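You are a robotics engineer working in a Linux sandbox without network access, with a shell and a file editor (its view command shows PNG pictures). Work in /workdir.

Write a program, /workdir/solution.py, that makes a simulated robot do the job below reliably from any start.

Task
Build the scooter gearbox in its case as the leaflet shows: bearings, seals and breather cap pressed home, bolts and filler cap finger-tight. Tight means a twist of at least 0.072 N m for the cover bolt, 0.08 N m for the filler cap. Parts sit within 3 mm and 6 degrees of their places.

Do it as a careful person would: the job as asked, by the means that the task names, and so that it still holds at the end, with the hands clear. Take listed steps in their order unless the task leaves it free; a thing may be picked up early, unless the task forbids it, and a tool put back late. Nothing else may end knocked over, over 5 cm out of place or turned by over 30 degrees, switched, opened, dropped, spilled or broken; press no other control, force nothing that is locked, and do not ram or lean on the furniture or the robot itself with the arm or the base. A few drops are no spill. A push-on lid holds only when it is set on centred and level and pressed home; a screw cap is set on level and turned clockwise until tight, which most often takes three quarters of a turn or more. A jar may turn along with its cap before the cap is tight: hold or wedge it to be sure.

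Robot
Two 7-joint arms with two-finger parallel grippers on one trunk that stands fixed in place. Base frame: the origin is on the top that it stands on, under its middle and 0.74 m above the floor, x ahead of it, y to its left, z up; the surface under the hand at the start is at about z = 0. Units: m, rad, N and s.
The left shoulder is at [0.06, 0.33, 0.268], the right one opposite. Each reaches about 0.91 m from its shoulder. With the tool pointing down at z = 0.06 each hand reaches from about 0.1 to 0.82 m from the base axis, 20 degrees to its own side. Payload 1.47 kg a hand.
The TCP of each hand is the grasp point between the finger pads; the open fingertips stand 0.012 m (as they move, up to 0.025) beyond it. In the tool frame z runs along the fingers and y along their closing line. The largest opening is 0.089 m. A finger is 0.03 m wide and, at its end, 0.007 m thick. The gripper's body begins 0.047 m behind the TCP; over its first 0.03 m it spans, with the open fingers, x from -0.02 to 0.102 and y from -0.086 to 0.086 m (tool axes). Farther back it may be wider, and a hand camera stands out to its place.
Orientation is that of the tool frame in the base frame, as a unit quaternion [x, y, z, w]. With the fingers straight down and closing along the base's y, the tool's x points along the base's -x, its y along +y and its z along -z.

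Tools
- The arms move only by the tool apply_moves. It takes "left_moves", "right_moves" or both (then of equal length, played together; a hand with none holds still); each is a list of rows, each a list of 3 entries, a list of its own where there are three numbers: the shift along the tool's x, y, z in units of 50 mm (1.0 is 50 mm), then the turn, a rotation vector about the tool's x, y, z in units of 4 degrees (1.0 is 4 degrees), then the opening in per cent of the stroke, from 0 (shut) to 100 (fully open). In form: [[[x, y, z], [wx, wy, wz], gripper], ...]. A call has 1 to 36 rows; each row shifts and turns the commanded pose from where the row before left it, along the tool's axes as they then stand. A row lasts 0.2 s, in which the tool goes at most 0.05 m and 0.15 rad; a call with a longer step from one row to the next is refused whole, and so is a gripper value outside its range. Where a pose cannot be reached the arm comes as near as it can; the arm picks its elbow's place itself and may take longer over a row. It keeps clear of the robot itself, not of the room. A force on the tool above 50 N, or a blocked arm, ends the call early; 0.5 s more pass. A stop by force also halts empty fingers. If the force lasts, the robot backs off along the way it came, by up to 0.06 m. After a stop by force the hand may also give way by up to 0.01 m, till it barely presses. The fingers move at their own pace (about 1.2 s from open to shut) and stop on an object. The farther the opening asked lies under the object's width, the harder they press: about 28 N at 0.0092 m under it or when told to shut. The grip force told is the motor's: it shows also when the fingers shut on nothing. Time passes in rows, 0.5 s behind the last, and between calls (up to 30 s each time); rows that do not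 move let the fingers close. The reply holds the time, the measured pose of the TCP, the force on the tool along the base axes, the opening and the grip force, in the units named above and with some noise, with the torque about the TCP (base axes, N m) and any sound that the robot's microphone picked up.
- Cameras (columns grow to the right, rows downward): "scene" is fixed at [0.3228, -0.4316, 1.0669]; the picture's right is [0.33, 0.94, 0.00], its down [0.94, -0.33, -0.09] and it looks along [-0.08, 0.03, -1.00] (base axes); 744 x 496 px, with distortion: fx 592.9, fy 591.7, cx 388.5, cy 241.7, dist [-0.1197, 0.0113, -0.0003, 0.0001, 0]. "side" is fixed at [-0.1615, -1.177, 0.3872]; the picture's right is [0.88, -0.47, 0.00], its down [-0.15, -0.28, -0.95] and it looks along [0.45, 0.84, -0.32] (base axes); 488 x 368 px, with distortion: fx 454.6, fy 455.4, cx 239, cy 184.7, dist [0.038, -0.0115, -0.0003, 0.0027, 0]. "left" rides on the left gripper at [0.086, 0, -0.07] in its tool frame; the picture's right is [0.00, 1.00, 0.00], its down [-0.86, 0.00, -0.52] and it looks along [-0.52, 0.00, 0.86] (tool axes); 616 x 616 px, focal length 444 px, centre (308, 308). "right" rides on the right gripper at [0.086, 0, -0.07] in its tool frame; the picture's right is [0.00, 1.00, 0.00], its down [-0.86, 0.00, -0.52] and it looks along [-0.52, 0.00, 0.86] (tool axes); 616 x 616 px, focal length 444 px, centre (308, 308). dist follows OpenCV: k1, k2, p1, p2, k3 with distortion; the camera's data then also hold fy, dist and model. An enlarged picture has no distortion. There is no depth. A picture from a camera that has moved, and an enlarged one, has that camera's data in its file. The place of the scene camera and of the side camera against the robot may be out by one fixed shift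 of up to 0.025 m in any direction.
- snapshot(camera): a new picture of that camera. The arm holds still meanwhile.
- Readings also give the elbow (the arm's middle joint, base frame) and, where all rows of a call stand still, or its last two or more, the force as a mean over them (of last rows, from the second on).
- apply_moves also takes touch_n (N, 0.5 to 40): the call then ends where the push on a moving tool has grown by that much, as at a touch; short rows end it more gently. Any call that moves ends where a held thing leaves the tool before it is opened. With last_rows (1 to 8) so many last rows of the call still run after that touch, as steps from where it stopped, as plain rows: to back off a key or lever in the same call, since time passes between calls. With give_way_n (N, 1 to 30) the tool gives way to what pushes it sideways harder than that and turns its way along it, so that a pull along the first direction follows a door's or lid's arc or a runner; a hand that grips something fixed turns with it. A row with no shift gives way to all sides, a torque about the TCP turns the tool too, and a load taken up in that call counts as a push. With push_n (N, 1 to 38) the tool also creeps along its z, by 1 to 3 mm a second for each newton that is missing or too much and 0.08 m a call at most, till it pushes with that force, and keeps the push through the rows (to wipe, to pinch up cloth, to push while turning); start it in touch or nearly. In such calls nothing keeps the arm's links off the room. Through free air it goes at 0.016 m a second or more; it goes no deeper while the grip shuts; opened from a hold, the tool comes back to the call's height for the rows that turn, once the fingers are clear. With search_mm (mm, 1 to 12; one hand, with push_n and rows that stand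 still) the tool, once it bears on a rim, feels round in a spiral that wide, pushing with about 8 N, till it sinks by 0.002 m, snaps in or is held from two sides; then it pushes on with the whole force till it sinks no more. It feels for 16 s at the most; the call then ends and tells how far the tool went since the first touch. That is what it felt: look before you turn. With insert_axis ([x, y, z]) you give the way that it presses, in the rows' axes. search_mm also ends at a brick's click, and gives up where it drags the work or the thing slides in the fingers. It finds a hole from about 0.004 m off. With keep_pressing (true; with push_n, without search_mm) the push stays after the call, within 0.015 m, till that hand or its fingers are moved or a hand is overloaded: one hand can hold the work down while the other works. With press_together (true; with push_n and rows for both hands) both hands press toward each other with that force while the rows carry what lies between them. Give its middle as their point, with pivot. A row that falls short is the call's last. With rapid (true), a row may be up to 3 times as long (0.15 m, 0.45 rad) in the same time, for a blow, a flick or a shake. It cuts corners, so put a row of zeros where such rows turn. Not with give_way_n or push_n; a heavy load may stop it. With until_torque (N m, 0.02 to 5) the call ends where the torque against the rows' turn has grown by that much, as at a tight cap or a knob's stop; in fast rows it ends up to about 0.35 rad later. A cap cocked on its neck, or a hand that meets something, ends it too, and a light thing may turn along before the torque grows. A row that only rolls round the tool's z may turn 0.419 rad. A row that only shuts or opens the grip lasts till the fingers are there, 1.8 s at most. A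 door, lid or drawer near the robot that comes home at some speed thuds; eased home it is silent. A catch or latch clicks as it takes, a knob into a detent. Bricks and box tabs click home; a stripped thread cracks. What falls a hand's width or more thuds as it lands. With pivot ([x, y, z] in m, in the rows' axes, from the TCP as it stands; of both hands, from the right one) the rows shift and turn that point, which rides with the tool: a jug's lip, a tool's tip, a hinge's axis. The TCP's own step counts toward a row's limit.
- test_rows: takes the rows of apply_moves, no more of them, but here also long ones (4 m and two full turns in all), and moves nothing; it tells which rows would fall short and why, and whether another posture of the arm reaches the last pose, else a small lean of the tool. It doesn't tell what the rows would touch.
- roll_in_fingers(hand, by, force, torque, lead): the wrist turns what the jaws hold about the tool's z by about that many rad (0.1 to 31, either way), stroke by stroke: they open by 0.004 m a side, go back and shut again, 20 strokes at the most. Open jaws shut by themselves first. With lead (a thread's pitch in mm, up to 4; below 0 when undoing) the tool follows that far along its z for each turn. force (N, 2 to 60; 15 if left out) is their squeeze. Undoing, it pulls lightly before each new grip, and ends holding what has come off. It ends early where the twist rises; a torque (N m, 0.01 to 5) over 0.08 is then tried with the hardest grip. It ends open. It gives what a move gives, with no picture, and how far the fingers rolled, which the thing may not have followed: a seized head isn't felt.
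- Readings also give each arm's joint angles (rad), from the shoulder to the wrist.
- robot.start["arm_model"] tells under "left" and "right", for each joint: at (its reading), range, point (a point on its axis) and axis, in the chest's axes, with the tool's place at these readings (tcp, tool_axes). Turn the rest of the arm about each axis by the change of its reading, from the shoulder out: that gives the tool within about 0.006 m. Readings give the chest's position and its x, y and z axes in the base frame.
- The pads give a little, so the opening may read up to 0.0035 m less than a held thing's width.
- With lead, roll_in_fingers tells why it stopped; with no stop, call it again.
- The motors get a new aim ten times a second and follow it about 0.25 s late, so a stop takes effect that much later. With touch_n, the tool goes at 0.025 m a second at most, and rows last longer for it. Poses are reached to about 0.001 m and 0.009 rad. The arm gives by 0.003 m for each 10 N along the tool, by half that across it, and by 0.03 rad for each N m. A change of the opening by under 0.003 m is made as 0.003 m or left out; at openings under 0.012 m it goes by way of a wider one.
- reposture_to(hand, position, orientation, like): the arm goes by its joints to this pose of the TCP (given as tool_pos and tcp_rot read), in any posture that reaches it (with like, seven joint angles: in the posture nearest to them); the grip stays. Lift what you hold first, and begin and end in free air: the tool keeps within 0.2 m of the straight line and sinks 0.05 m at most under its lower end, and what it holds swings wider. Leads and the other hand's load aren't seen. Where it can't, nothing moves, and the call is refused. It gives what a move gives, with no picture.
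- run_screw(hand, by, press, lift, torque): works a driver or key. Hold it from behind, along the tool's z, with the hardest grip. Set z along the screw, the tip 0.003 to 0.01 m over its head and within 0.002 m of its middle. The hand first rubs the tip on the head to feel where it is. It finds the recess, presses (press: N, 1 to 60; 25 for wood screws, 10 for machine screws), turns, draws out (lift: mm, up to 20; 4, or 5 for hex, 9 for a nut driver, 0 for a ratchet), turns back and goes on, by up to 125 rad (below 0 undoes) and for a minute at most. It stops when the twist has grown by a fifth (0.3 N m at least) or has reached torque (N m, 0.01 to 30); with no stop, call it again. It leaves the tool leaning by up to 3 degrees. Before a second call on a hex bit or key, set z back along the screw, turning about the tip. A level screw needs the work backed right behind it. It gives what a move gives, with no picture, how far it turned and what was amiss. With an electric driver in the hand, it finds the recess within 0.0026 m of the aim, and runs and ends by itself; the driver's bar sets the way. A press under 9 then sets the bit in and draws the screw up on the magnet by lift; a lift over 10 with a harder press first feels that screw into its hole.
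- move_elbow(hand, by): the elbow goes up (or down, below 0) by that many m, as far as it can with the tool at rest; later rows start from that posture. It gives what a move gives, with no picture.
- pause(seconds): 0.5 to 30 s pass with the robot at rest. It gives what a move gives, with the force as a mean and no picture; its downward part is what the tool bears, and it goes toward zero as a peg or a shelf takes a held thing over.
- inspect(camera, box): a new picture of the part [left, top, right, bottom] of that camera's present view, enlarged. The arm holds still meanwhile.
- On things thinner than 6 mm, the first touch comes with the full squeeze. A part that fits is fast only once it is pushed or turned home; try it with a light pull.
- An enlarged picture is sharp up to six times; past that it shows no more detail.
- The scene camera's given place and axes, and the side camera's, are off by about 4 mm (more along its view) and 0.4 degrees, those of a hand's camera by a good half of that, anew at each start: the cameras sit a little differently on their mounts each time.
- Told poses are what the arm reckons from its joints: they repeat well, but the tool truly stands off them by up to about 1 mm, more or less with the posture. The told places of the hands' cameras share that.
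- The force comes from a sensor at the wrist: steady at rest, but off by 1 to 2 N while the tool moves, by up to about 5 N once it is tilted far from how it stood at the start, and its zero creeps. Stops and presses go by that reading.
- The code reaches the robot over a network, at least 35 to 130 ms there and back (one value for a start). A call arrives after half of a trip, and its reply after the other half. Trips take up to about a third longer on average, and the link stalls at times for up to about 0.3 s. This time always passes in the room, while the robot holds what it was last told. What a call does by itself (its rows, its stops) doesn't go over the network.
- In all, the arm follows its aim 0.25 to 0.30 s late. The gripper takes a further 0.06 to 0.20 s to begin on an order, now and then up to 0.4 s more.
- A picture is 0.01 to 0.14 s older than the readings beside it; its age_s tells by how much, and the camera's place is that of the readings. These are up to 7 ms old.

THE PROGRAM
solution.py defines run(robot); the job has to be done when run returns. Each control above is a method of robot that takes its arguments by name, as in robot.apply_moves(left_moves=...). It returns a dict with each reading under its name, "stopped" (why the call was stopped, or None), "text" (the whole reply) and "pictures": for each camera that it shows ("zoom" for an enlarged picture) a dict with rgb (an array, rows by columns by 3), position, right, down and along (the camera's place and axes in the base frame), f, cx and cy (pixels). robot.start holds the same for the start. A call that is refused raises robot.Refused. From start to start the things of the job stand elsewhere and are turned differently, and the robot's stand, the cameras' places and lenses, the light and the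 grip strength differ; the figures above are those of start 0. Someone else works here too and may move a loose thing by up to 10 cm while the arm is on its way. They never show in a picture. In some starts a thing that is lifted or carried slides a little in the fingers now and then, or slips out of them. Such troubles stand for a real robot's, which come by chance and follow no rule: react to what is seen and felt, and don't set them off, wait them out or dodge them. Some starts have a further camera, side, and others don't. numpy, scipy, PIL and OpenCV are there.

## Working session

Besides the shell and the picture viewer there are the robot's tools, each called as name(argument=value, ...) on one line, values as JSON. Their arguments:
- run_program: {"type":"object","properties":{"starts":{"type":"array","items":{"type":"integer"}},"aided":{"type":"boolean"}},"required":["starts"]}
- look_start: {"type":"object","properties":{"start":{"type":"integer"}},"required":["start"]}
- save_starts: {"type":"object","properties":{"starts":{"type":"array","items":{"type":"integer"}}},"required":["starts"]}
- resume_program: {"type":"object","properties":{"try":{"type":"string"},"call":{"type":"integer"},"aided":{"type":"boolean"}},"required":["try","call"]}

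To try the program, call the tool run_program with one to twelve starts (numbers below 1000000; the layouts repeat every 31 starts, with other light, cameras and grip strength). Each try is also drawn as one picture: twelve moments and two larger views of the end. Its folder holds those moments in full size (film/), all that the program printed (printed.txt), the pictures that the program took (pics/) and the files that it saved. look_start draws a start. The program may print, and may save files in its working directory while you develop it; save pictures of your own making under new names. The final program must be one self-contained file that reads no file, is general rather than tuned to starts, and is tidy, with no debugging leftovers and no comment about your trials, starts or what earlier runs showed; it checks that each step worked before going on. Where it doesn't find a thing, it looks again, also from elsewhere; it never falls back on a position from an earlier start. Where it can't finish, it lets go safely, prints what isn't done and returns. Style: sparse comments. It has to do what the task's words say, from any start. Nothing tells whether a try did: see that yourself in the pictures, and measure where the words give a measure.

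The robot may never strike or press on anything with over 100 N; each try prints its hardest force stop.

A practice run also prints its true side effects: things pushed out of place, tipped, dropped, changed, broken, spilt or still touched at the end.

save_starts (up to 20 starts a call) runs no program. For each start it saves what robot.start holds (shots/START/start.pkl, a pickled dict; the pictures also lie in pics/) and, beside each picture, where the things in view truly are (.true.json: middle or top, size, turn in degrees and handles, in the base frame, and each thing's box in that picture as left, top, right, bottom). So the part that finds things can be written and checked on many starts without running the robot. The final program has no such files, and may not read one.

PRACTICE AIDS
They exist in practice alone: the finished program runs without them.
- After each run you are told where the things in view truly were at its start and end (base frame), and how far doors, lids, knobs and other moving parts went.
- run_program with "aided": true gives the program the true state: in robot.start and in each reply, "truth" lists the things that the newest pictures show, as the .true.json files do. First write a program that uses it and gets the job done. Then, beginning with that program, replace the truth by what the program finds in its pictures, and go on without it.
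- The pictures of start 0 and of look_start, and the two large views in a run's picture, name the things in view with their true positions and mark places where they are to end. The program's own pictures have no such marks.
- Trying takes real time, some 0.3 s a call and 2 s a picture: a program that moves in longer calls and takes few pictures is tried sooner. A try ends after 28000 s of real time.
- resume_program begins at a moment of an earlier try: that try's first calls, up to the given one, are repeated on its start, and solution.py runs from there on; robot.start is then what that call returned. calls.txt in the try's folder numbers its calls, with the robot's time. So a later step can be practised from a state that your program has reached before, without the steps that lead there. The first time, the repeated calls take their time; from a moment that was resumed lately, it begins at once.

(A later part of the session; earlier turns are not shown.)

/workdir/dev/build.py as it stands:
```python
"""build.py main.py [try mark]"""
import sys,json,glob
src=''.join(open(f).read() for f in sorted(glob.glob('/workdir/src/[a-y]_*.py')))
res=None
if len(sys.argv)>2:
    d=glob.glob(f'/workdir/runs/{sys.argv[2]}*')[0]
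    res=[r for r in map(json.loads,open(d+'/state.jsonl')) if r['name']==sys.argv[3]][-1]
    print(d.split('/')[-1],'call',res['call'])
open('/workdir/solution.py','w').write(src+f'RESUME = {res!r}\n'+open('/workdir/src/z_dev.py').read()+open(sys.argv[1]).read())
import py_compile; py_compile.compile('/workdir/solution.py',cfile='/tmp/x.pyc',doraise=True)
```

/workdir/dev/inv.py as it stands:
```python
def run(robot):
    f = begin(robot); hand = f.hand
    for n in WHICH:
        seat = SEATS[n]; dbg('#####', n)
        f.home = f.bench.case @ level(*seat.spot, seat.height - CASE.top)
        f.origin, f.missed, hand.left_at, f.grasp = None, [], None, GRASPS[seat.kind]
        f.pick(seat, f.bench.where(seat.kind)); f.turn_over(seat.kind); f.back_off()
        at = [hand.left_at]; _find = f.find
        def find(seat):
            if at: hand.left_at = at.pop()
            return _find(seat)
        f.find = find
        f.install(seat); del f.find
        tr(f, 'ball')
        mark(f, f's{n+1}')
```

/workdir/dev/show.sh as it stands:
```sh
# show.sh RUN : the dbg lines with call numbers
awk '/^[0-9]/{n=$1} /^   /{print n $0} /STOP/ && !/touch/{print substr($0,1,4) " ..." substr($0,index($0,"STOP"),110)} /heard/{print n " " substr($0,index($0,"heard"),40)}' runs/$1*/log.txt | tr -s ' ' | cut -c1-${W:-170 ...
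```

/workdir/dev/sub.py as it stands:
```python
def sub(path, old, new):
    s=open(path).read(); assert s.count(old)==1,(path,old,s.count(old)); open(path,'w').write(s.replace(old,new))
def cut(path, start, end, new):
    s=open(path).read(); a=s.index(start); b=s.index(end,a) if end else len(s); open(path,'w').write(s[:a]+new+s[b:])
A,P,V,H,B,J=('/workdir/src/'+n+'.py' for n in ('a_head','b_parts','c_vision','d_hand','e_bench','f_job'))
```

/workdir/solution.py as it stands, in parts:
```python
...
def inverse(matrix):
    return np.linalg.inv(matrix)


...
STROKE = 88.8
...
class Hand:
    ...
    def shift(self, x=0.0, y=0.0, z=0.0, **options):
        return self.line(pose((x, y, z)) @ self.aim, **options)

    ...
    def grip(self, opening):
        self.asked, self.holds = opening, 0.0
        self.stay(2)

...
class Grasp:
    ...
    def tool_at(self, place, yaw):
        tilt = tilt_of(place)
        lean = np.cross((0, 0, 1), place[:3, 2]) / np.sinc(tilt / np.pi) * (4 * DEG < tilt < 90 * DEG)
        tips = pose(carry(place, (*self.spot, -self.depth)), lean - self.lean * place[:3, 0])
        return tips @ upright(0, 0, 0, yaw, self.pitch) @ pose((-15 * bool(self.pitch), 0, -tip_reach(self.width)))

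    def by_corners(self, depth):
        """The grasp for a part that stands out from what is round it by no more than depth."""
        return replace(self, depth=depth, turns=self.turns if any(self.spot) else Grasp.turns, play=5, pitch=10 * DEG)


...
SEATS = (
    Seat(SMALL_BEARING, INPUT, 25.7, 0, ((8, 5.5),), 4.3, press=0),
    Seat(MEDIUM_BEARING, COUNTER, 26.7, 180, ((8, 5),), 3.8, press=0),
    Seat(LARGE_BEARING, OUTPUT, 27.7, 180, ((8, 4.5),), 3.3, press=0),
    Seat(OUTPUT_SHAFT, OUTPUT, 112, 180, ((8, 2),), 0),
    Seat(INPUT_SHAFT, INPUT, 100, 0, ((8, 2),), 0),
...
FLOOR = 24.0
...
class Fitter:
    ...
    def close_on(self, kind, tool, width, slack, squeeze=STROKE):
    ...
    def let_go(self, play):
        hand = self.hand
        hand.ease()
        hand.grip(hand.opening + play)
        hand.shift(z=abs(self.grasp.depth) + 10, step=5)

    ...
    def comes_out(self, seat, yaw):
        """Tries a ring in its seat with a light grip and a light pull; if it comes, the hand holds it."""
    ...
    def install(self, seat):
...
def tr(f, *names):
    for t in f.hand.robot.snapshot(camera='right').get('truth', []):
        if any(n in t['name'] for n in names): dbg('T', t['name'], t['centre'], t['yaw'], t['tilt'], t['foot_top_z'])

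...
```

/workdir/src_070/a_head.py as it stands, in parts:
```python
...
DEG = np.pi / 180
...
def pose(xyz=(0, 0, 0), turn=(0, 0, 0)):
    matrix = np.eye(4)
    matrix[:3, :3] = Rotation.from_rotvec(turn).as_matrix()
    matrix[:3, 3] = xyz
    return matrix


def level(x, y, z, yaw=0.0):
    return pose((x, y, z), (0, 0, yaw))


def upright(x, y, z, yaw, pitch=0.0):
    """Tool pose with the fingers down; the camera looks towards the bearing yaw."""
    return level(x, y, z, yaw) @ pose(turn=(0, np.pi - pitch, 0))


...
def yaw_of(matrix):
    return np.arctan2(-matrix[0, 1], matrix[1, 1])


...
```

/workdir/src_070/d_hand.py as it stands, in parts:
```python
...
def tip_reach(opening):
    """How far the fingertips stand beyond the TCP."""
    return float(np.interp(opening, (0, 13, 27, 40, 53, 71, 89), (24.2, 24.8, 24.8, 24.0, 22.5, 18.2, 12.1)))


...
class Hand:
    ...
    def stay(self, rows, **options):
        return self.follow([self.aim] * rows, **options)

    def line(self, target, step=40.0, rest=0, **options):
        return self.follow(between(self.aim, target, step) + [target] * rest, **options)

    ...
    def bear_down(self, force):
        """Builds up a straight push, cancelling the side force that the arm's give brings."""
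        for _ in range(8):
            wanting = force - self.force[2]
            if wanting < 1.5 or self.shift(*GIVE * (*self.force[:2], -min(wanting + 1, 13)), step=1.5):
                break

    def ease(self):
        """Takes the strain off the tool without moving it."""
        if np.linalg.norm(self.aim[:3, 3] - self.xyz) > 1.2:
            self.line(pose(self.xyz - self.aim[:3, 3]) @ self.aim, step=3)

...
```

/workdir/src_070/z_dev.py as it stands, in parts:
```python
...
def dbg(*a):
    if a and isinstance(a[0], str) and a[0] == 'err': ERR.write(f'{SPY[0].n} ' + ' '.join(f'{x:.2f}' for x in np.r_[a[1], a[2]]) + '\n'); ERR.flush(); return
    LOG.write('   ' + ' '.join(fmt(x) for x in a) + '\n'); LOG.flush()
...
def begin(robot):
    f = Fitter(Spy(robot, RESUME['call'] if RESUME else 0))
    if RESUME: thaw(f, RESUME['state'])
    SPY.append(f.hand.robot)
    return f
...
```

```bash
cd /workdir; bash dev/show.sh 076 | grep -v "sighting\|lined\|locate\|carry\| hold\| ref\|second"
```

```text
 ##### 1
 usual 15 0.00
94 look medium bearing [-1.8 1.29 -0.26] -0.26 0.03 0.90
97 grip 34.00 [0.08 0.15 0.13] [0.1 0.1 0.3] 27.90
99 turn over [ 110. -700. 11.] 220.00 15.94
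122 fed -0.46 [0. 1. 5.]
128 look medium bearing [0.37 0.21 0. ] 0.00 0.00 0.99
131 rolling 34.00 [-0.46 -0.45 0.47] [ 0. -0.1 2.7]
133 rolled 34.00 [-0.47 -0.23 0.94] [0.4 0.7 0.7]
137 rolling 35.10 [-0.86 -0.78 0.15] [-0.2 0.1 0.8]
139 rolled 35.10 [ 0.09 -0.33 0.13] [0.4 0.3 0.7]
165 found [ 114.72 -697.61 5.5 ] 0.00
165 usual 15 0.00
170 look medium bearing [0.25 0.59 0. ] 0.00 0.00 0.91
173 grip 34.90 [-0.16 0.22 -0.73] [-0.6 0.2 0.4] 27.70
190 fed 4.33 [-0.1 0.6 6.6]
195 touch 0.34
196 press 0.24 [-3. 0.7 14.3] False
197 press 0.24 [-6.3 1.9 28.4] False
198 press 0.24 [-6. 3.8 38.2] False
207 ...STOP stopped in row 2 (right hand): the held thing left the tool; the commanded pose is now the measured one
207 grip 32.10 [-0.03 -0.78 2.78] [-1. -0.3 1.8] 0.00
214 ...STOP stopped in row 2 (right hand): the held thing left the tool; the commanded pose is now the measured one
214 grip 33.60 [ 1.57 -2.28 1.98] [-0.1 0.4 0.1] 0.10
221 grip 32.30 [ 1.17 -2.58 1.58] [-2.1 1.4 4.7] 3.50
229 ...STOP stopped in row 2 (right hand): the held thing left the tool; the commanded pose is now the measured one
229 grip 28.00 [ 1.07 -1.08 3.08] [-0.1 -0.4 4. ] 1.00
237 ...STOP stopped in row 2 (right hand): the held thing left the tool; the commanded pose is now the measured one
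237 grip 34.90 [ 0.87 -0.28 0.18] [-1.8 -0.3 1.2] 2.90
242 sight medium bearing [-0.15 0.05 0.23] [ 0.02 -0.02] 1.00
243 T small ball bearing [0.24, -0.373, 0.021] -4.00 0 [0.016, 0.026]
243 T medium ball bearing [0.24, -0.423, 0.022] -128.00 180 [0.016, 0.027]
243 T large ball bearing [0.043, -0.636, 0.006] -80.00 0 [0.0, 0.012]
244 ##### 2
244 usual 15 0.00
251 look large bearing [-2.3 1.12 0.19] 0.19 0.16 0.91
254 grip 39.60 [ 0.16 -0.36 0.78] [0.1 0.1 0.3] 27.60
256 turn over [ 80. -700. 12.] 180.00 20.00
278 fed 0.10 [-0.6 2.3 6.6]
284 look large bearing [ 0.47 -0.52 0. ] 0.00 0.00 0.99
287 rolling 39.60 [0.59 0.02 2.01] [-0.5 0.5 0.2]
290 rolled 39.60 [-0.26 0.32 1.62] [ 0. 0.1 -0.4]
294 rolling 40.00 [ 0.23 -0.08 1.82] [-0.3 0.4 0.4]
296 rolled 40.00 [ 0.09 -0.48 0.41] [0.2 0. 0.6]
318 found [ 82.73 -700.93 6. ] 0.00
318 usual 15 0.00
321 look large bearing [0.52 0.05 0. ] 0.00 0.00 0.92
324 grip 39.60 [-0.25 0.18 0.88] [-0.5 0.3 0.5] 27.10
341 fed 2.55 [-0.1 0.3 0. ]
345 touch 0.14
347 press 0.04 [-2.2 1.3 13.6] False
349 press 0.04 [-6.1 4.1 27.6] False
351 press 0.04 [-6.8 5. 37.3] False
361 grip 39.20 [ 0.59 -0.61 -0.12] [-0.5 0.6 1. ] 17.30
362 turn over [ 80. -700. 12.] 180.00 20.00
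381 fed 0.26 [-0.5 2. 7.1]
386 look large bearing [0.17 0.17 0. ] 0.00 0.00 1.00
389 rolling 39.20 [ 0.09 -0.87 -0.59] [-0.2 0.3 0.3]
391 rolled 39.20 [-0.36 -0.97 0.32] [0.2 0.2 0.4]
395 rolling 40.00 [-0.67 -0.87 0.62] [-0.2 1. 3. ]
397 rolled 40.00 [-0.41 -0.87 1.71] [-0.3 0.4 0.1]
418 found [ 85.16 -700.7 6. ] 0.00
418 usual 15 0.00
421 look large bearing [0.75 0.1 0. ] 0.00 0.00 0.92
424 grip 39.60 [ 0.19 -0.2 0.68] [-0.3 0.1 0.2] 27.20
439 fed 2.94 [ 0.4 -0.1 0.2]
443 touch 1.64
445 press 1.44 [-4.6 3. 14.4] False
447 press 1.24 [-6.3 4.8 27.5] False
448 heard: snap
449 press 0.34 [-7. 5.1 37.2] True
453 sight large bearing [ 0.44 -0.16 0.22] [-0.11 0.1 ] 1.00
454 T small ball bearing [0.24, -0.373, 0.021] -4.00 0 [0.016, 0.026]
454 T medium ball bearing [0.24, -0.423, 0.022] -128.00 180 [0.016, 0.027]
454 T large ball bearing [0.24, -0.477, 0.022] -20.00 0 [0.016, 0.028]
```

```bash
cd /workdir && grep -A22 "def comes_out" src_061/f_job.py; awk '$1>=199 && $1<=241' runs/076_start769/log.txt | sed 's/w=\[[^]]*\]//; s/yaw=//; s/T=\[[^]]*\]//; s/stopped in row//; s/(right hand)//' | tr -s ' ' | cut -c1-170
```

```text
    def comes_out(self, seat, yaw):
        """Tries a ring in its seat with a light pull; if it comes, the hand holds it."""
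        hand, kind, grasp = self.hand, seat.kind, GRASPS[seat.kind]
        hand.grip(grasp.width + 4)
        with suppress(Trouble):
            short = max(grasp.depth + FLOOR - seat.height - 1.5, 0)
            self.close_on(kind, grasp_pose(kind, self.home, yaw, short), grasp.width, 2.5)
            self.learn_hold(kind, self.home)
            hand.holds = hand.opening
            if not hand.shift(z=12, step=1.5, touch_n=6):
                return True
        self.let_go(3)
        return False

    def turn_over(self, kind):
        """Sets the held ring down where there is room and rolls it over onto its other face."""
        hand, width, discs = self.hand, GRASPS[kind].width, self.bench.standing()
        places = [level(*spot, kind.height) for spot in FREE_SPOTS]

        def merit(option):
            tools = [tool for ends in rolling_poses(kind, *option) for tool in ends]
            gaps = [room(tool @ pose((0, 0, -back)), width + 6, discs) for tool in tools for back in (0, 100)]
            return min(*gaps, clearance(kind, option[0], discs) - 15, 20) - 3 * max(map(strain, tools))
199 apply_ r4 d=[ 0.2 -1.2 -10.9] g=0.0 -> t=305 p=[ 239.8 -422.4 51.4] 90.2 tilt=[ 0. -0.2] F=[0.1 0.4 0.9] o=0.0/22
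200 apply_ r3 d=[ -0. -0. -10.] g=0.0 -> t=306 p=[ 239.7 -422.6 61.5] 90.1 tilt=[ 0. -0.2] F=[-0.2 0.1 -0.2] o=0.0/23
201 apply_ r2 d=[0. 0. 0.] g=39.6 -> t=307 p=[ 239.7 -422.6 61.4] 90.1 tilt=[ 0. -0.2] F=[-0.2 -0.1 -0.1] o=40.0/0
202 apply_ r2 d=[-10.5 -0.2 -3.7] g=39.6 touch_n=5 -> t=308 p=[ 239.8 -411.8 65. ] 90.3 tilt=[-0.3 9.8] F=[-0.2 -0.1 0.2] o=40.0/0
203 apply_ r6 d=[ 2.6 0. 14.5] g=39.6 touch_n=5 -> t=310 p=[ 240. -412.4 50.3] 90.3 tilt=[-0.2 9.8] F=[-0.1 0. 0.4] o=40.0/0
204 apply_ r2 d=[0.4 0. 2.5] g=39.6 touch_n=2 -> t=311 p=[ 240. -412.4 50.3] 90.3 tilt=[-0.2 9.8] F=[-0.4 0.2 0.9] o=40.0/0 STOP 2 : touch
205 apply_ r3 d=[0.6 0.1 3.3] g=39.6 -> t=312 p=[ 240.6 -412.2 50.1] 90.1 tilt=[-0.2 9.8] F=[-1.6 1.7 10.1] o=40.5/2
206 apply_ r2 d=[0. 0. 0.] g=31.6 -> t=314 p=[ 240.1 -412.3 50.8] 90.1 tilt=[-0.2 9.7] F=[-2.4 1.9 13.6] o=34.9/18
207 apply_ r2 d=[-0.5 -0.1 -3.8] g=31.6 -> t=316 p=[ 240. -412.9 53.5] 90.0 tilt=[0.1 9.6] F=[-1. -0.3 1.8] o=32.1/0 STOP 2 : the held thing left the tool; the commanded 
208 apply_ r2 d=[0. 0. 0.] g=39.6 -> t=317 p=[ 240. -412.9 53.4] 90.0 tilt=[0.1 9.6] F=[ 0.2 -0.2 0.1] o=40.0/0
209 apply_ r1 d=[ -2.3 0.1 -11.7] g=39.6 touch_n=5 -> t=318 p=[ 240.1 -413. 65.3] 90.0 tilt=[0.1 9.6] F=[-0.3 -0.1 0.2] o=40.0/0
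210 apply_ r6 d=[ 2.6 0. 14.5] g=39.6 touch_n=5 -> t=320 p=[ 240.5 -412.9 50.2] 90.0 tilt=[0.1 9.6] F=[-0.1 -0.3 0.3] o=40.0/0
211 apply_ r2 d=[0.4 0. 2.5] g=39.6 touch_n=2 -> t=321 p=[ 240.5 -412.9 50.2] 90.0 tilt=[0. 9.7] F=[ 0.1 -0.3 0.6] o=40.0/0 STOP 2 : touch
212 apply_ r3 d=[ 0.6 -0. 3.4] g=39.6 -> t=322 p=[ 240.7 -412.8 50.1] 90.0 tilt=[0. 9.5] F=[-1.5 1. 9.8] o=40.5/1
213 apply_ r2 d=[0. 0. 0.] g=33.1 -> t=325 p=[ 240.8 -413. 50.7] 90.0 tilt=[0. 9.4] F=[-2.1 1.7 13.7] o=34.9/15
214 apply_ r2 d=[ 0.2 -0.8 -4. ] g=33.1 -> t=326 p=[ 241.6 -414.4 52.7] 90.1 tilt=[0.1 9.6] F=[-0.1 0.4 0.1] o=33.6/0 STOP 2 : the held thing left the tool; the commanded
215 apply_ r2 d=[0. 0. 0.] g=39.6 -> t=328 p=[ 241.6 -414.4 52.7] 90.1 tilt=[0.1 9.6] F=[-0.1 0.2 0.2] o=39.6/0
216 apply_ r1 d=[ -3.1 0.8 -12.4] g=39.6 touch_n=5 -> t=329 p=[ 240.6 -413.6 65.1] 90.1 tilt=[0.2 9.5] F=[-0.1 0.1 -0.1] o=39.6/0
217 apply_ r6 d=[ 2.6 0. 14.5] g=39.6 touch_n=5 -> t=331 p=[ 241.1 -413.6 51.2] 90.1 tilt=[0.1 9.6] F=[-0.2 -0.1 0.2] o=39.6/0
218 apply_ r2 d=[0.4 0. 2.5] g=39.6 touch_n=2 -> t=332 p=[ 241. -413.5 50.6] 90.1 tilt=[0.1 9.6] F=[-0.3 -0.2 0.2] o=39.6/0 STOP 2 : touch
219 apply_ r3 d=[0.6 0. 3.5] g=39.6 -> t=333 p=[ 241.2 -413.3 50.4] 90.1 tilt=[-0. 9.5] F=[-1.4 0.9 9.9] o=40.0/1
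220 apply_ r2 d=[0. 0. 0.] g=34.0 -> t=334 p=[ 240.9 -413.7 50.9] 90.2 tilt=[-0.1 9.1] F=[-2.6 1.9 13.3] o=34.9/9
221 apply_ r2 d=[ 0.9 -0.9 -4.1] g=34.0 -> t=335 p=[ 241.2 -414.7 52.3] 90.2 tilt=[-0.3 9.2] F=[-2.1 1.4 4.7] o=32.3/4
222 apply_ r9 d=[ -2.1 0. -11.8] g=34.0 touch_n=6 -> t=337 p=[ 241.8 -414.9 62.5] 90.1 tilt=[0.1 9.6] F=[-0.1 0.2 -0.1] o=35.1/0
223 apply_ r2 d=[0. 0. 0.] g=39.6 -> t=339 p=[ 241.8 -414.8 62.4] 90.1 tilt=[0.1 9.6] F=[ 0. 0. -0.2] o=39.2/0
224 apply_ r1 d=[-3.2 1.8 -2.4] g=39.6 touch_n=5 -> t=339 p=[ 239.9 -412.1 65.4] 90.1 tilt=[0.1 9.6] F=[-0.1 -0.1 -0.1] o=39.2/0
225 apply_ r6 d=[ 2.6 0. 14.5] g=39.6 touch_n=5 -> t=341 p=[ 240.2 -412.3 50.3] 90.1 tilt=[0.1 9.8] F=[-0.2 0.2 0.1] o=39.2/0
226 apply_ r2 d=[0.4 0. 2.5] g=39.6 touch_n=2 -> t=342 p=[ 240.3 -412.3 50.2] 90.1 tilt=[0.1 9.6] F=[-0.2 0. 0.4] o=39.2/0 STOP 2 : touch
227 apply_ r3 d=[0.6 0. 3.4] g=39.6 -> t=343 p=[ 240.5 -412.2 50.1] 90.1 tilt=[-0. 9.5] F=[-1.6 0.9 9.9] o=39.6/1
228 apply_ r2 d=[0. 0. 0.] g=31.6 -> t=345 p=[ 240.7 -412.3 50.5] 90.1 tilt=[-0. 9.4] F=[-1.1 0.2 12.7] o=34.9/16
229 apply_ r2 d=[-0.5 -0.7 -3.8] g=31.6 -> t=347 p=[ 241.1 -413.2 53.8] 90.1 tilt=[-0. 9.7] F=[-0.1 -0.4 4. ] o=28.0/1 STOP 2 : the held thing left the tool; the commande
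230 apply_ r2 d=[0. 0. 0.] g=39.6 -> t=348 p=[ 240.5 -412.7 52.9] 90.1 tilt=[-0. 9.7] F=[-0.2 0. -0.1] o=40.0/0
231 apply_ r1 d=[ -2.2 0.7 -11.4] g=39.6 touch_n=5 -> t=350 p=[ 239.9 -412.6 64.6] 90.1 tilt=[-0. 9.7] F=[-0.1 0. 0. ] o=40.0/0
232 apply_ r6 d=[ 2.6 0. 14.5] g=39.6 touch_n=5 -> t=351 p=[ 239.9 -412.1 50.4] 90.1 tilt=[-0. 9.7] F=[0.1 0. 0.5] o=40.0/0 STOP 6 : touch
233 apply_ r2 d=[0.4 0. 2.5] g=39.6 touch_n=2 -> t=352 p=[ 239.9 -412.1 50.4] 90.1 tilt=[-0. 9.7] F=[-0.3 0.2 0.2] o=40.0/0 STOP 2 : touch
234 apply_ r3 d=[0.6 0. 3.5] g=39.6 -> t=354 p=[ 240.2 -412.1 50.2] 90.1 tilt=[-0.1 9.6] F=[-1.4 1.4 9.5] o=40.5/1
235 apply_ r1 d=[-0.1 0.2 0.8] g=39.6 -> t=355 p=[ 241. -412. 50.2] 90.0 tilt=[-0.2 9.3] F=[-1. 0.2 17.9] o=37.9/5
236 apply_ r2 d=[0. 0. 0.] g=33.1 -> t=357 p=[ 241.1 -412.3 50.7] 90.0 tilt=[-0.1 9.1] F=[-2.2 0.3 16.3] o=34.9/16
237 apply_ r2 d=[-0.4 -1.3 -4.6] g=33.1 -> t=358 p=[ 240.9 -412.4 50.9] 90.0 tilt=[-0.1 9.6] F=[-1.8 -0.3 1.2] o=34.9/3 STOP 2 : the held thing left the tool; the command
238 apply_ r9 d=[ -2.1 0. -11.8] g=33.1 touch_n=6 -> t=359 p=[ 240.5 -412.3 52.3] 90.0 tilt=[-0.2 9.3] F=[-1.3 -0.6 5.6] o=33.2/0 STOP 2 : touch
239 apply_ r2 d=[0. 0. 0.] g=36.2 -> t=360 p=[ 241. -412.3 51.6] 90.1 tilt=[0.1 9.6] F=[-0.2 -0.1 0.5] o=36.4/0
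240 apply_ r3 d=[ -2.2 0. -12.5] g=36.2 -> t=361 p=[ 240.7 -412.2 64.6] 90.0 tilt=[0.1 9.6] F=[-0.3 -0.1 -0.1] o=36.4/0
241 apply_ r3 d=[ -5.5 0. -31.2] g=36.2 -> t=362 p=[ 240.5 -412.7 96.7] 90.0 tilt=[0.1 9.6] F=[-0.2 0.1 0. ] o=36.4/0
```

```bash
cd /workdir && python - <<'EOF'
exec(open('/workdir/dev/sub.py').read())
cut(J,"    def comes_out","    def turn_over",'''    def comes_out(self, seat, yaw):
        """Tries a ring in its seat with a light pull; if it comes, the hand holds it.

        A firm grip rides over a ring that hardly stands out from the floor.
        """
        hand, proud = self.hand, seat.height - FLOOR
        self.grasp, squeezes = replace(self.grasp, depth=min(self.grasp.depth, proud + 1.5), play=4), (STROKE, 3, 1.5)
        if proud < 2:
            self.grasp, squeezes = self.grasp.by_corners(proud), (0.3, 0.6, 0.9) * 8
        for squeeze in squeezes:
            hand.grip(self.grasp.opening)
            with suppress(Trouble):
                self.close_on(seat.kind, self.grasp.tool_at(self.home, yaw), self.grasp.width, 2.5, squeeze)
                self.held, self.seen, hand.holds = inverse(hand.pose) @ self.home, None, hand.opening
                if hand.shift(z=12, step=1.5, touch_n=6):
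                    break
                return True
        self.let_go(3)
        return False

''')
EOF
python dev/build.py dev/inv.py 053_start769 s1; echo "WHICH = (1,)" >> solution.py
```

```text
053_start769 call 89
```

resume_program(try="053_start769", call=89, aided=true)

```text
start 769: the program ran to its end; ended at 325 s after 128 calls; force stops 0; side effects: none; picture: runs/077_start769/film.png
truly, at the start (base frame, m): input shaft middle [0.418, -0.358, 0.047], turned -103.0 degrees; countershaft middle [0.399, -0.441, 0.032], turned -103.0 degrees; output shaft middle [0.38, -0.524, 0.052], turned -103.0 degrees; final gear middle [0.26, -0.63, 0.011], turned -67.0 degrees; thrust washer middle [0.366, -0.603, 0.015], turned -95.0 degrees; hollow dowel middle [0.116, -0.607, 0.009], turned -106.0 degrees; hollow dowel middle [0.153, -0.75, 0.009], turned -120.0 degrees; case gasket middle [0.385, -0.145, 0.013], turned -90.0 degrees; gearbox cover middle [0.207, -0.137, 0.009], turned -101.0 degrees; small ball bearing middle [0.074, -0.546, 0.005], turned -74.0 degrees; medium ball bearing middle [0.115, -0.662, 0.006], turned -114.0 degrees; large ball bearing middle [0.043, -0.636, 0.006], turned -80.0 degrees; cover bolt middle [0.404, -0.657, 0.018], turned -87.0 degrees; cover bolt middle [0.406, -0.693, 0.018], turned -87.0 degrees; cover bolt middle [0.408, -0.729, 0.018], turned -87.0 degrees; cover bolt middle [0.409, -0.765, 0.018], turned -87.0 degrees
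truly, at the end (base frame, m): 
The medium bearing is down in its seat, but was not heard to snap in.
```

```bash
cd /workdir; bash dev/show.sh 077 | grep -v "sighting\|lined\|locate\|carry\| hold\| ref\|second" | tail -32; cat dev/wash3.py | head -20; cat dev/gask3.py | head -30; cut -c1-40 runs/069_start769/state.jsonl
```

```text
 ##### 1
 usual 15 0.00
94 look medium bearing [-2.05 1.41 -0.38] -0.38 0.07 0.91
97 grip 34.00 [0.14 0.24 0.45] [0. 0.3 0.2] 27.90
99 turn over [ 110. -700. 11.] 220.00 15.94
124 fed -0.28 [-0.6 1.6 6.3]
130 look medium bearing [0.52 0.07 0. ] 0.00 0.00 1.00
133 rolling 34.00 [-0.21 0.19 -0.63] [-0.3 0.3 0.2]
135 rolled 34.00 [ 0.18 -0.39 -0.06] [0. 0.4 1.1]
139 rolling 35.60 [ 0.09 -0.54 0.25] [0.1 0. 1. ]
141 rolled 35.60 [-0.16 -0.19 -0.07] [0.3 0.6 0.6]
165 found [ 114.78 -694.98 5.5 ] 0.00
165 usual 15 0.00
170 look medium bearing [0.78 0.07 0. ] 0.00 0.00 0.93
173 grip 34.90 [-0.56 -0.69 0.17] [-0.1 0.2 0.4] 27.30
187 fed 3.86 [0.3 0.1 0.4]
191 touch 0.68
192 press 0.48 [-3.1 0.6 14.2] False
193 press 0.48 [-4.8 0.5 27.6] False
194 press 0.48 [-6.9 1.7 37.9] False
200 grip 34.90 [-0.28 -0.64 1.64] [-1. 0. 2.2] 27.80
205 grip 34.90 [-0.38 0.36 1.74] [-0.7 0.3 4. ] 16.70
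210 grip 32.10 [-0.28 -0.04 3.84] [-1.5 -0.4 7.4] 13.30
211 ...STOP stopped in row 1 (right hand): the held thing left the tool; the commanded pose is now the measured one
215 sight medium bearing [-0.21 -0.13 0.3 ] [-0.04 -0.03] 1.00
def truly(f):
    for t in f.hand.robot.snapshot(camera='right').get('truth', []):
        if 'washer' in t['name']:
            return 1000 * np.array(t['centre']), t['tilt']
def run(robot):
    f = begin(robot); hand = f.hand
    hand.aim = hand.pose; hand.asked = 34; hand.holds = 0
    yaw = yaw_of(hand.pose); at = truly(f)[0][:2]
    for pitch, side, asked in ((20, 14, 24), (20, 14, 22), (20, 14, 0), (10, 14, 25), (10, 14, 23), (10, 12, 24), (20, 12, 24), (20, 16, 24), (30, 14, 24), (30, 14, 0), (-20, -14, 24), (-20, -14, 0), (5, 12, 24), (0, 14, 24), (0, 14, 25.5)):
        hand.grip(34)
        hand.line(upright(*at, 70, yaw), rest=1)
        place = f.look_closely(WASHER, level(*at, 2)); at = place[:2, 3]
        tool = upright(*at, 0, yaw, -pitch * DEG) @ pose((side, 0, -tip_reach(30)))
        hand.line(pose((0, 0, 8)) @ tool, step=15, rest=1)
        hand.line(pose((0, 0, -4)) @ tool, step=1.5, touch_n=2)
        hand.bear_down(3)
        hand.grip(asked); hand.stay(2)
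        a = (pitch, side, asked, hand.opening, hand.xyz - tool[:3, 3], hand.force[2], hand.reading('grip_force'))
        hand.shift(z=15, step=5)
        hand.shift(x=-40); hand.shift(x=40)
def truly(f, name):
    for t in f.hand.robot.snapshot(camera='scene').get('truth', []):
        if name in t['name']:
            return 1000 * np.array(t['centre']), t['tilt'], t['foot_top_z']
    return None, None
def run(robot):
    f = begin(robot); hand = f.hand
    seat = SEATS[10]; f.origin = None; f.missed = []; hand.left_at = None
    dbg([(k.name, p[:2, 3].round()) for k, p in f.bench.loose])
    f.pick(seat, f.bench.where(GASKET))
    place = level(110, -630, 1.2, -90 * DEG)
    f.take_to(place, 0, 30); f.check_hold()
    hand.line(f.holding_at(place, 0, 2), step=2, touch_n=3)
    f.let_go(8); hand.shift(z=100)
    yaw = yaw_of(hand.pose)
    mark(f, 'flat')
    for pitch, side, asked in ((15, 14, 4), (15, 14, 0), (25, 14, 4), (25, 14, 0), (8, 12, 3), (15, 14, 2.5)):
        hand.grip(18)
        hand.line(pose((0, 0, 110)) @ grasp_pose(GASKET, place, yaw), rest=1)
        place = f.look_closely(GASKET, place)
        tool = upright(*carry(place, (*GRASPS[GASKET].spot, -1.2)), yaw, pitch * DEG) @ pose((-side, 0, -tip_reach(13)))
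        s = hand.line(pose((0, 0, 8)) @ tool, step=15, rest=1, touch_n=4)
        hand.grip(13)
        hand.line(pose((0, 0, -3)) @ tool, step=1.5, touch_n=2)
        hand.bear_down(3)
        b = hand.xyz - tool[:3, 3]
        hand.grip(asked); hand.stay(2)
        a = (pitch, side, asked, bool(s), b, hand.opening, hand.xyz - tool[:3, 3], hand.force, hand.reading('grip_force'))
        hand.shift(z=15, step=3, rest=3)
        dbg('RESULT', *a, '|', *truly(f, 'gasket'), hand.opening, hand.reading('grip_force'))
{"name": "flat", "call": 456, "state": "
```

```bash
cd /workdir && cat > dev/raw.sh <<'EOF'
# raw.sh RUN from to
awk -v a=$2 -v b=$3 '/^[0-9]/{n=$1} n>=a && n<=b' runs/$1*/log.txt | sed 's/w=\[[^]]*\]//; s/yaw=//; s/T=\[[^]]*\]//; s/stopped in row//; s/(right hand)//; s/apply_//' | tr -s ' ' | cut -c1-${W:-160}
EOF
bash dev/raw.sh 077 197 212; grep -l "did not hold" runs/*/printed.txt | xargs grep -h -H "did not hold\|not heard" | cut -c1-120
```

```text
197 r2 d=[0. 0. 0.] g=38.6 -> t=301 p=[ 240.6 -423.9 61. ] 90.2 tilt=[0.1 0.1] F=[-0.3 0.2 0.1] o=38.8/0
198 r1 d=[-0.8 0.3 -1.7] g=38.6 touch_n=5 -> t=302 p=[ 239.7 -423.6 62.8] 90.2 tilt=[0.1 0.1] F=[-0.2 0.3 0. ] o=38.8/0
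199 r7 d=[ 0. 0. 16.2] g=38.6 touch_n=5 -> t=304 p=[ 240. -423.3 48.1] 90.2 tilt=[0.1 0.1] F=[-0.4 0.4 0.8] o=38.8/0 STOP 7 : touch
200 r2 d=[0. 0. 0.] g=0.0 -> t=305 p=[ 239.9 -423.3 48.6] 90.2 tilt=[-0. 0.2] F=[-1. 0. 2.2] o=34.9/28
 grip 34.90 [-0.28 -0.64 1.64] [-1. 0. 2.2] 27.80
201 r9 d=[ 0. 0. -12.] g=0.0 touch_n=6 -> t=306 p=[ 240.5 -423.4 51.3] 90.2 tilt=[ 0. -0.] F=[-0.4 0.5 5. ] o=0.0/22 STOP 3 : touch
202 r2 d=[0. 0. 0.] g=38.6 -> t=308 p=[ 240.3 -423.5 51.3] 90.2 tilt=[ 0. -0.] F=[-0.1 0.2 0.1] o=38.8/0
203 r1 d=[ -0.7 0.3 -11.9] g=38.6 touch_n=5 -> t=310 p=[ 239.8 -422.8 61.6] 90.2 tilt=[0.2 0. ] F=[-0.1 0.1 0. ] o=38.8/0
204 r7 d=[ 0. 0. 16.2] g=38.6 touch_n=5 -> t=311 p=[ 239.7 -422.2 48.3] 90.2 tilt=[-0. 0.2] F=[0.1 0.4 1. ] o=38.8/0 STOP 7 : touch
205 r2 d=[0. 0. 0.] g=31.6 -> t=313 p=[ 239.8 -422.3 48.7] 90.2 tilt=[ 0. -0.] F=[-0.7 0.3 4. ] o=34.9/17
 grip 34.90 [-0.38 0.36 1.74] [-0.7 0.3 4. ] 16.70
206 r9 d=[ 0. 0. -12.] g=31.6 touch_n=6 -> t=315 p=[ 240. -422.8 51.9] 90.2 tilt=[ 0. -0.2] F=[0. 0.9 6.1] o=28.8/0 STOP 3 : touch
207 r2 d=[0. 0. 0.] g=38.6 -> t=316 p=[ 240.3 -422. 51.6] 90.2 tilt=[-0.2 -0. ] F=[0. 0.1 0.3] o=38.4/0
208 r1 d=[ -0.1 -0.2 -11.3] g=38.6 touch_n=5 -> t=317 p=[ 240.3 -422.3 61.3] 90.2 tilt=[-0.2 -0. ] F=[-0.4 -0.1 -0.3] o=38.4/0
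209 r7 d=[ 0. 0. 16.2] g=38.6 touch_n=5 -> t=319 p=[ 240. -422.6 48.5] 90.2 tilt=[0.1 0.2] F=[-0.4 -0.2 0.7] o=38.4/0 STOP 7 : touch
210 r2 d=[0. 0. 0.] g=33.1 -> t=320 p=[ 239.9 -422.7 50.8] 90.2 tilt=[-0.1 0.2] F=[-1.5 -0.4 7.4] o=32.1/13
 grip 32.10 [-0.28 -0.04 3.84] [-1.5 -0.4 7.4] 13.30
211 r1 d=[ 0. 0.3 -2.3] g=33.1 -> t=321 p=[ 239.6 -422.4 50.4] 90.2 tilt=[-0.1 0.2] F=[-0.1 0.1 0. ] o=33.6/0 STOP 1 : the held thing left the tool; the command
212 r2 d=[0. 0. 0.] g=36.6 -> t=322 p=[ 239.5 -422.5 50.4] 90.2 tilt=[-0.1 0.2] F=[0. 0. 0.2] o=36.4/0
runs/075_start816/printed.txt:the small bearing did not hold and has been turned over; starting over
runs/076_start769/printed.txt:The medium bearing is down in its seat, but was not heard to snap in.
runs/076_start769/printed.txt:the large bearing did not hold and has been turned over; starting over
```

```bash
cd /workdir && sed -n 195,198p runs/077_start769/calls.txt; cat > dev/pull8.py <<'EOF'
def run(robot):
    f = begin(robot); hand = f.hand
    hand.aim = hand.pose; hand.asked = 0; hand.holds = 0
    home = level(240.0, -423.0, 27)
    yaw0 = yaw_of(hand.pose)
    for turn, (pitch, side), load in product((0, 12), ((0, 0), (5, 10), (10, 10), (10, 15)), (3, 11)):
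        tool = upright(*home[:2, 3], FLOOR, yaw0 + turn * DEG, pitch * DEG) @ pose((-side, 0, -tip_reach(35)))
        hand.grip(40)
        s = hand.line(pose((0, 0, 8)) @ tool, step=15, rest=1)
        out = []
        for asked in (35.4, 34.9, 34.4, 33.8, 33, 0):
            hand.grip(39.5)
            hand.line(pose((0, 0, 4)) @ tool, step=3)
            hand.line(pose((0, 0, -3)) @ tool, step=1.5, touch_n=2)
            hand.bear_down(load)
            hand.grip(asked)
            a = f'{hand.opening:.1f}/{hand.grip_force:.0f}'
            hand.ease()
            a += f'>{hand.grip_force:.0f}'
            hand.shift(z=5, step=1.5)
            if hand.grip_force > 0.6 and hand.opening > 30:
                a += ' HELD'; hand.stay(10)
                a += f' {hand.grip_force:.0f}'
                hand.shift(z=-3, step=1.5, touch_n=2)
            out.append(a + ' |')
        dbg('RESULT', turn, pitch, side, load, *out)
EOF
python dev/build.py dev/pull8.py 053_start769 s1
```

```text
195 298.2 s apply_moves
196 299.3 s apply_moves
197 300.9 s apply_moves
198 301.6 s apply_moves
053_start769 call 89
```

resume_program(try="077_start769", call=196)

```text
start 769: the program ran to its end; ended at 1305 s after 807 calls; force stops 1, the hardest at 50 N; side effects: gb medium bearing is still touched; picture: runs/078_start769/film.png
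truly, at the start (base frame, m): input shaft middle [0.418, -0.358, 0.047], turned -103.0 degrees; countershaft middle [0.399, -0.441, 0.032], turned -103.0 degrees; output shaft middle [0.38, -0.524, 0.052], turned -103.0 degrees; final gear middle [0.26, -0.63, 0.011], turned -67.0 degrees; thrust washer middle [0.366, -0.603, 0.015], turned -95.0 degrees; hollow dowel middle [0.116, -0.607, 0.009], turned -106.0 degrees; hollow dowel middle [0.153, -0.75, 0.009], turned -120.0 degrees; case gasket middle [0.385, -0.145, 0.013], turned -90.0 degrees; gearbox cover middle [0.207, -0.137, 0.009], turned -101.0 degrees; small ball bearing middle [0.074, -0.546, 0.005], turned -74.0 degrees; medium ball bearing middle [0.115, -0.662, 0.006], turned -114.0 degrees; large ball bearing middle [0.043, -0.636, 0.006], turned -80.0 degrees; cover bolt middle [0.404, -0.657, 0.018], turned -87.0 degrees; cover bolt middle [0.406, -0.693, 0.018], turned -87.0 degrees; cover bolt middle [0.408, -0.729, 0.018], turned -87.0 degrees; cover bolt middle [0.409, -0.765, 0.018], turned -87.0 degrees
truly, at the end (base frame, m): input shaft middle [0.418, -0.358, 0.047], turned -103.0 degrees; countershaft middle [0.399, -0.441, 0.032], turned -103.0 degrees; output shaft middle [0.38, -0.524, 0.052], turned -103.0 degrees; final gear middle [0.26, -0.63, 0.011], turned -67.0 degrees; thrust washer middle [0.366, -0.603, 0.015], turned -95.0 degrees; hollow dowel middle [0.116, -0.607, 0.009], turned -106.0 degrees; hollow dowel middle [0.153, -0.75, 0.009], turned -120.0 degrees; case gasket middle [0.385, -0.145, 0.013], turned -90.0 degrees; gearbox cover middle [0.207, -0.137, 0.009], turned -101.0 degrees; small ball bearing middle [0.24, -0.373, 0.021], turned -4.0 degrees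; medium ball bearing middle [0.241, -0.422, 0.024], turned -129.0 degrees; large ball bearing middle [0.043, -0.636, 0.006], turned -80.0 degrees; cover bolt middle [0.404, -0.657, 0.018], turned -87.0 degrees; cover bolt middle [0.406, -0.693, 0.018], turned -87.0 degrees; cover bolt middle [0.408, -0.729, 0.018], turned -87.0 degrees; cover bolt middle [0.409, -0.765, 0.018], turned -87.0 degrees
```

```bash
cd /workdir; grep RESULT runs/078_*/log.txt | cut -c10-200 | tr -s ' '
```

```text
 0 0 0 3 34.9/3>2 HELD 2 | 34.9/5>5 HELD 5 | 34.9/2>2 | 34.9/3>3 HELD 2 | 34.9/16>16 | 34.9/28>22 |
 0 0 0 11 34.9/4>3 HELD 2 | 34.9/15>0 | 34.9/8>6 | 34.9/12>2 HELD 1 | 34.9/15>14 HELD 0 | 34.9/26>27 |
 0 5 10 3 35.6/0>1 HELD 1 | 34.9/2>3 HELD 1 | 33.2/9>1 | 34.0/1>1 | 39.2/2>2 | 0.0/23>23 |
 0 5 10 11 34.9/12>0 | 34.9/5>4 HELD 0 | 34.9/7>7 HELD 0 | 34.9/10>3 | 32.3/23>0 | 0.0/22>22 |
 0 10 10 3 34.0/4>0 | 34.9/1>0 | 34.0/3>2 | 34.0/1>1 | 33.2/1>1 | 0.0/22>22 |
 0 10 10 11 34.9/0>0 | 34.0/4>2 | 34.4/5>2 | 34.0/8>5 | 29.5/4>0 | 28.8/28>23 |
 0 10 15 3 34.9/3>3 | 34.9/3>3 | 34.4/2>3 | 34.4/7>6 | 33.2/18>18 | 34.0/27>28 HELD 28 |
 0 10 15 11 35.1/7>3 | 26.5/3>0 | 34.4/6>5 | 36.4/6>2 HELD 2 | 34.4/25>3 HELD 3 | 34.0/28>28 HELD 28 |
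 12 0 0 3 35.1/0>0 | 34.9/1>1 | 34.9/3>2 | 34.9/10>10 | 34.9/16>16 HELD 0 | 0.0/22>22 |
 12 0 0 11 35.6/6>2 | 34.4/10>10 HELD 10 | 34.0/4>4 HELD 2 | 34.0/10>9 HELD 0 | 34.4/18>27 HELD 0 | 34.0/28>28 |
 12 5 10 3 36.0/2>2 HELD 1 | 35.6/2>2 HELD 1 | 34.4/0>1 HELD 2 | 34.9/3>2 HELD 2 | 34.0/26>2 HELD 2 | 34.0/28>28 HELD 28 |
 12 5 10 11 35.6/6>2 HELD 2 | 34.0/4>3 HELD 3 | 34.4/6>12 HELD 13 | 34.0/10>10 HELD 10 | 34.4/3>1 HELD 2 | 34.0/28>28 HELD 28 |
 12 10 10 3 34.0/2>2 | 34.0/3>3 | 34.0/7>7 HELD 6 | 34.0/6>6 | 34.0/10>10 HELD 10 | 34.0/27>26 HELD 27 |
 12 10 10 11 34.0/7>6 HELD 5 | 34.9/5>2 | 34.0/9>8 HELD 8 | 34.0/6>5 HELD 5 | 34.0/2>3 HELD 2 | 34.0/26>26 HELD 26 |
 12 10 15 3 35.1/0>0 | 34.0/4>4 HELD 3 | 34.9/0>0 | 34.0/2>1 HELD 1 | 34.0/1>1 HELD 1 | 34.0/28>28 HELD 28 |
 12 10 15 11 34.0/6>6 HELD 6 | 34.4/1>1 | 34.0/5>4 HELD 3 | 34.0/9>9 HELD 8 | 34.0/11>11 HELD 10 | 34.0/27>26 HELD 26 |
```

```bash
cd /workdir && grep -B3 "limit at 50" runs/078_*/log.txt | cut -c1-170 | head -5; python - <<'EOF'
exec(open('/workdir/dev/sub.py').read())
cut(J,"    def comes_out","    def turn_over",'''    def comes_out(self, seat, yaw):
        """Tries a ring in its seat with a light pull; if it comes, the hand holds it.

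        So little of it stands out that the fingers may ride over it; they then try from another side, or more gently.
        """
        hand = self.hand
        self.grasp = grasp = self.grasp.by_corners(min(self.grasp.depth, seat.height - FLOOR))
        for squeeze, turn in product((3, 0.3, 0.7, 1.5, 0, 0.5), (0, 7, -7, 14, -14)):
            hand.grip(grasp.opening)
            with suppress(Trouble):
                self.close_on(seat.kind, grasp.tool_at(self.home, yaw + turn * DEG), grasp.width, 2.5, squeeze)
                self.held, self.seen, hand.holds = inverse(hand.pose) @ self.home, None, hand.opening
                if hand.shift(z=12, step=1.5, touch_n=6):
                    break
                return True
        self.let_go(3)
        return False

''')
EOF
cat > dev/pull9.py <<'EOF'
def run(robot):
    f = begin(robot); hand = f.hand
    hand.aim = hand.pose; hand.asked = 0; hand.holds = 0
    seat = SEATS[N]
    f.bench.loose = [t for t in f.bench.loose if t[0] is not seat.kind]
    _find = f.find
    def find(seat):
        if hand.left_at is None and not f.origin: hand.left_at = f.home[:3, 3]
        return _find(seat)
    f.find = find
    f.install(seat)
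    tr(f, 'ball'); del f.find
EOF
python dev/build.py dev/pull9.py 053_start769 s1; echo "N = 1" >> solution.py
```

```text
278 apply_ r2 d=[0.4 0.8 4.5] w=[0. 0. 0.] g=39.5 -> t=535 p=[ 239.8 -415.    52.4] yaw=90.6 tilt=[-0.2  4. ] F=[-0.2  0.3  0.2] T=[-0.02 -0.04 -0.01] o=40.0/0
279 apply_ r5 d=[0.6 0.  7. ] w=[0. 0. 0.] g=39.5 touch_n=2 -> t=536 p=[ 240.1 -415.2   49.2] yaw=90.6 tilt=[-0.  4.] F=[-0.3  0.3  1. ] T=[-0.01 -0.04  0.  ] o=40.0/0 ST
280 apply_ r3 d=[0.2 0.  3.3] w=[0. 0. 0.] g=39.5 -> t=538 p=[ 240.3 -414.9   48. ] yaw=90.7 tilt=[-0.   3.7] F=[-0.4  2.8 11.6] T=[-0.15 -0.03 -0.03] o=43.5/4
281 apply_ r2 d=[0. 0. 0.] w=[0. 0. 0.] g=0.0 -> t=539 p=[ 241.4 -415.2   52.6] yaw=90.7 tilt=[-0.3  3.5] F=[-0.2  0.3  0.4] T=[-0.02 -0.03 -0.01] o=0.0/22 STOP stopped i
053_start769 call 89
```

resume_program(try="077_start769", call=196, aided=true)

```text
start 769: the program ran to its end; ended at 506 s after 139 calls; force stops 1, the hardest at 50 N; side effects: none; picture: runs/079_start769/film.png
truly, at the start (base frame, m): input shaft middle [0.418, -0.358, 0.047], turned -103.0 degrees; countershaft middle [0.399, -0.441, 0.032], turned -103.0 degrees; output shaft middle [0.38, -0.524, 0.052], turned -103.0 degrees; final gear middle [0.26, -0.63, 0.011], turned -67.0 degrees; thrust washer middle [0.366, -0.603, 0.015], turned -95.0 degrees; hollow dowel middle [0.116, -0.607, 0.009], turned -106.0 degrees; hollow dowel middle [0.153, -0.75, 0.009], turned -120.0 degrees; case gasket middle [0.385, -0.145, 0.013], turned -90.0 degrees; gearbox cover middle [0.207, -0.137, 0.009], turned -101.0 degrees; small ball bearing middle [0.074, -0.546, 0.005], turned -74.0 degrees; medium ball bearing middle [0.115, -0.662, 0.006], turned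 -114.0 degrees; large ball bearing middle [0.043, -0.636, 0.006], turned -80.0 degrees; cover bolt middle [0.404, -0.657, 0.018], turned -87.0 degrees; cover bolt middle [0.406, -0.693, 0.018], turned -87.0 degrees; cover bolt middle [0.408, -0.729, 0.018], turned -87.0 degrees; cover bolt middle [0.409, -0.765, 0.018], turned -87.0 degrees
truly, at the end (base frame, m): input shaft middle [0.418, -0.358, 0.047], turned -103.0 degrees; countershaft middle [0.399, -0.441, 0.032], turned -103.0 degrees; output shaft middle [0.38, -0.524, 0.052], turned -103.0 degrees; final gear middle [0.26, -0.63, 0.011], turned -67.0 degrees; thrust washer middle [0.366, -0.603, 0.015], turned -95.0 degrees; hollow dowel middle [0.116, -0.607, 0.009], turned -106.0 degrees; hollow dowel middle [0.153, -0.75, 0.009], turned -120.0 degrees; case gasket middle [0.385, -0.145, 0.013], turned -90.0 degrees; gearbox cover middle [0.207, -0.137, 0.009], turned -101.0 degrees; small ball bearing middle [0.24, -0.373, 0.021], turned -4.0 degrees; medium ball bearing middle [0.24, -0.423, 0.022], turned -17.0 degrees; large ball bearing middle [0.043, -0.636, 0.006], turned -80.0 degrees; cover bolt middle [0.404, -0.657, 0.018], turned -87.0 degrees; cover bolt middle [0.406, -0.693, 0.018], turned -87.0 degrees; cover bolt middle [0.408, -0.729, 0.018], turned -87.0 degrees; cover bolt middle [0.409, -0.765, 0.018], turned -87.0 degrees
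the medium bearing did not hold and has been turned over; starting over
```

```bash
cd /workdir; bash dev/show.sh 079 | grep -v "sighting\|lined\|locate\|carry\| hold\| ref\|second" | tail -42; python dev/build.py dev/inv.py 053_start769 s16; echo "WHICH = (16, 17)" >> solution.py
```

```text
93 revisit [-0.25 -0.25 0.14] [0.05 0.05] 1.00 1.00
93 found [ 240.07 -423. 21.47] 0.07
97 touch 0.47
98 press 0.37 [-2.6 0.6 13.8] False
99 press 0.37 [-6. 2.2 28. ] False
100 press 0.37 [-6.9 1.4 37.9] False
109 grip 28.80 [ 1.1 -0.3 3. ] [0.2 0.3 8.8] 2.90
116 ...STOP stopped in row 2 (right hand): the held thing left the tool; the commanded pose is now the measured one
116 grip 28.40 [-0.71 1.38 2.9 ] [-2.1 0. 4. ] 0.80
123 ...STOP stopped in row 2 (right hand): the force on the tool passed its limit at 50 N (the readings are from afte
123 grip 32.10 [-0.38 0.17 3.4 ] [-0.1 0. 0.2] 0.00
130 grip 34.00 [-0.05 0.52 0.1 ] [-0.1 0.2 0.5] 17.70
131 turn over [ 110. -700. 11.] 220.00 15.94
152 fed -0.38 [0.1 0.3 5.4]
158 look medium bearing [-0.59 -0.82 0. ] 0.00 0.00 1.00
161 rolling 34.00 [-0.49 -0.31 -0.13] [-0.4 0.6 0. ]
163 rolled 34.00 [-0.7 -0.29 0.64] [0.1 0.5 0.7]
167 rolling 35.10 [-0.89 0.16 0.55] [-0.5 -0.4 0.6]
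169 rolled 35.10 [-1.04 -0.19 0.13] [-0.2 0.4 0.4]
194 found [ 111.73 -698.88 5.5 ] 0.00
194 usual 15 0.00
199 look medium bearing [0.23 0.57 0. ] 0.00 0.00 0.94
202 grip 34.40 [0.34 0.11 0.27] [-0.3 0. 0.7] 27.60
216 fed 3.42 [ 0. -0.1 0. ]
220 touch 1.32
223 heard: snap stops so far: 1, the hardest
223 press 0.22 [-1.6 -0.1 14. ] True
227 sight medium bearing [ 0.09 -0.12 -0.1 ] [0.05 0.02] 1.00
228 T small ball bearing [0.24, -0.373, 0.021] -4.00 0 [0.016, 0.026]
228 T medium ball bearing [0.24, -0.423, 0.022] -17.00 0 [0.016, 0.027]
228 T large ball bearing [0.043, -0.636, 0.006] -80.00 0 [0.0, 0.012]
053_start769 call 765
```

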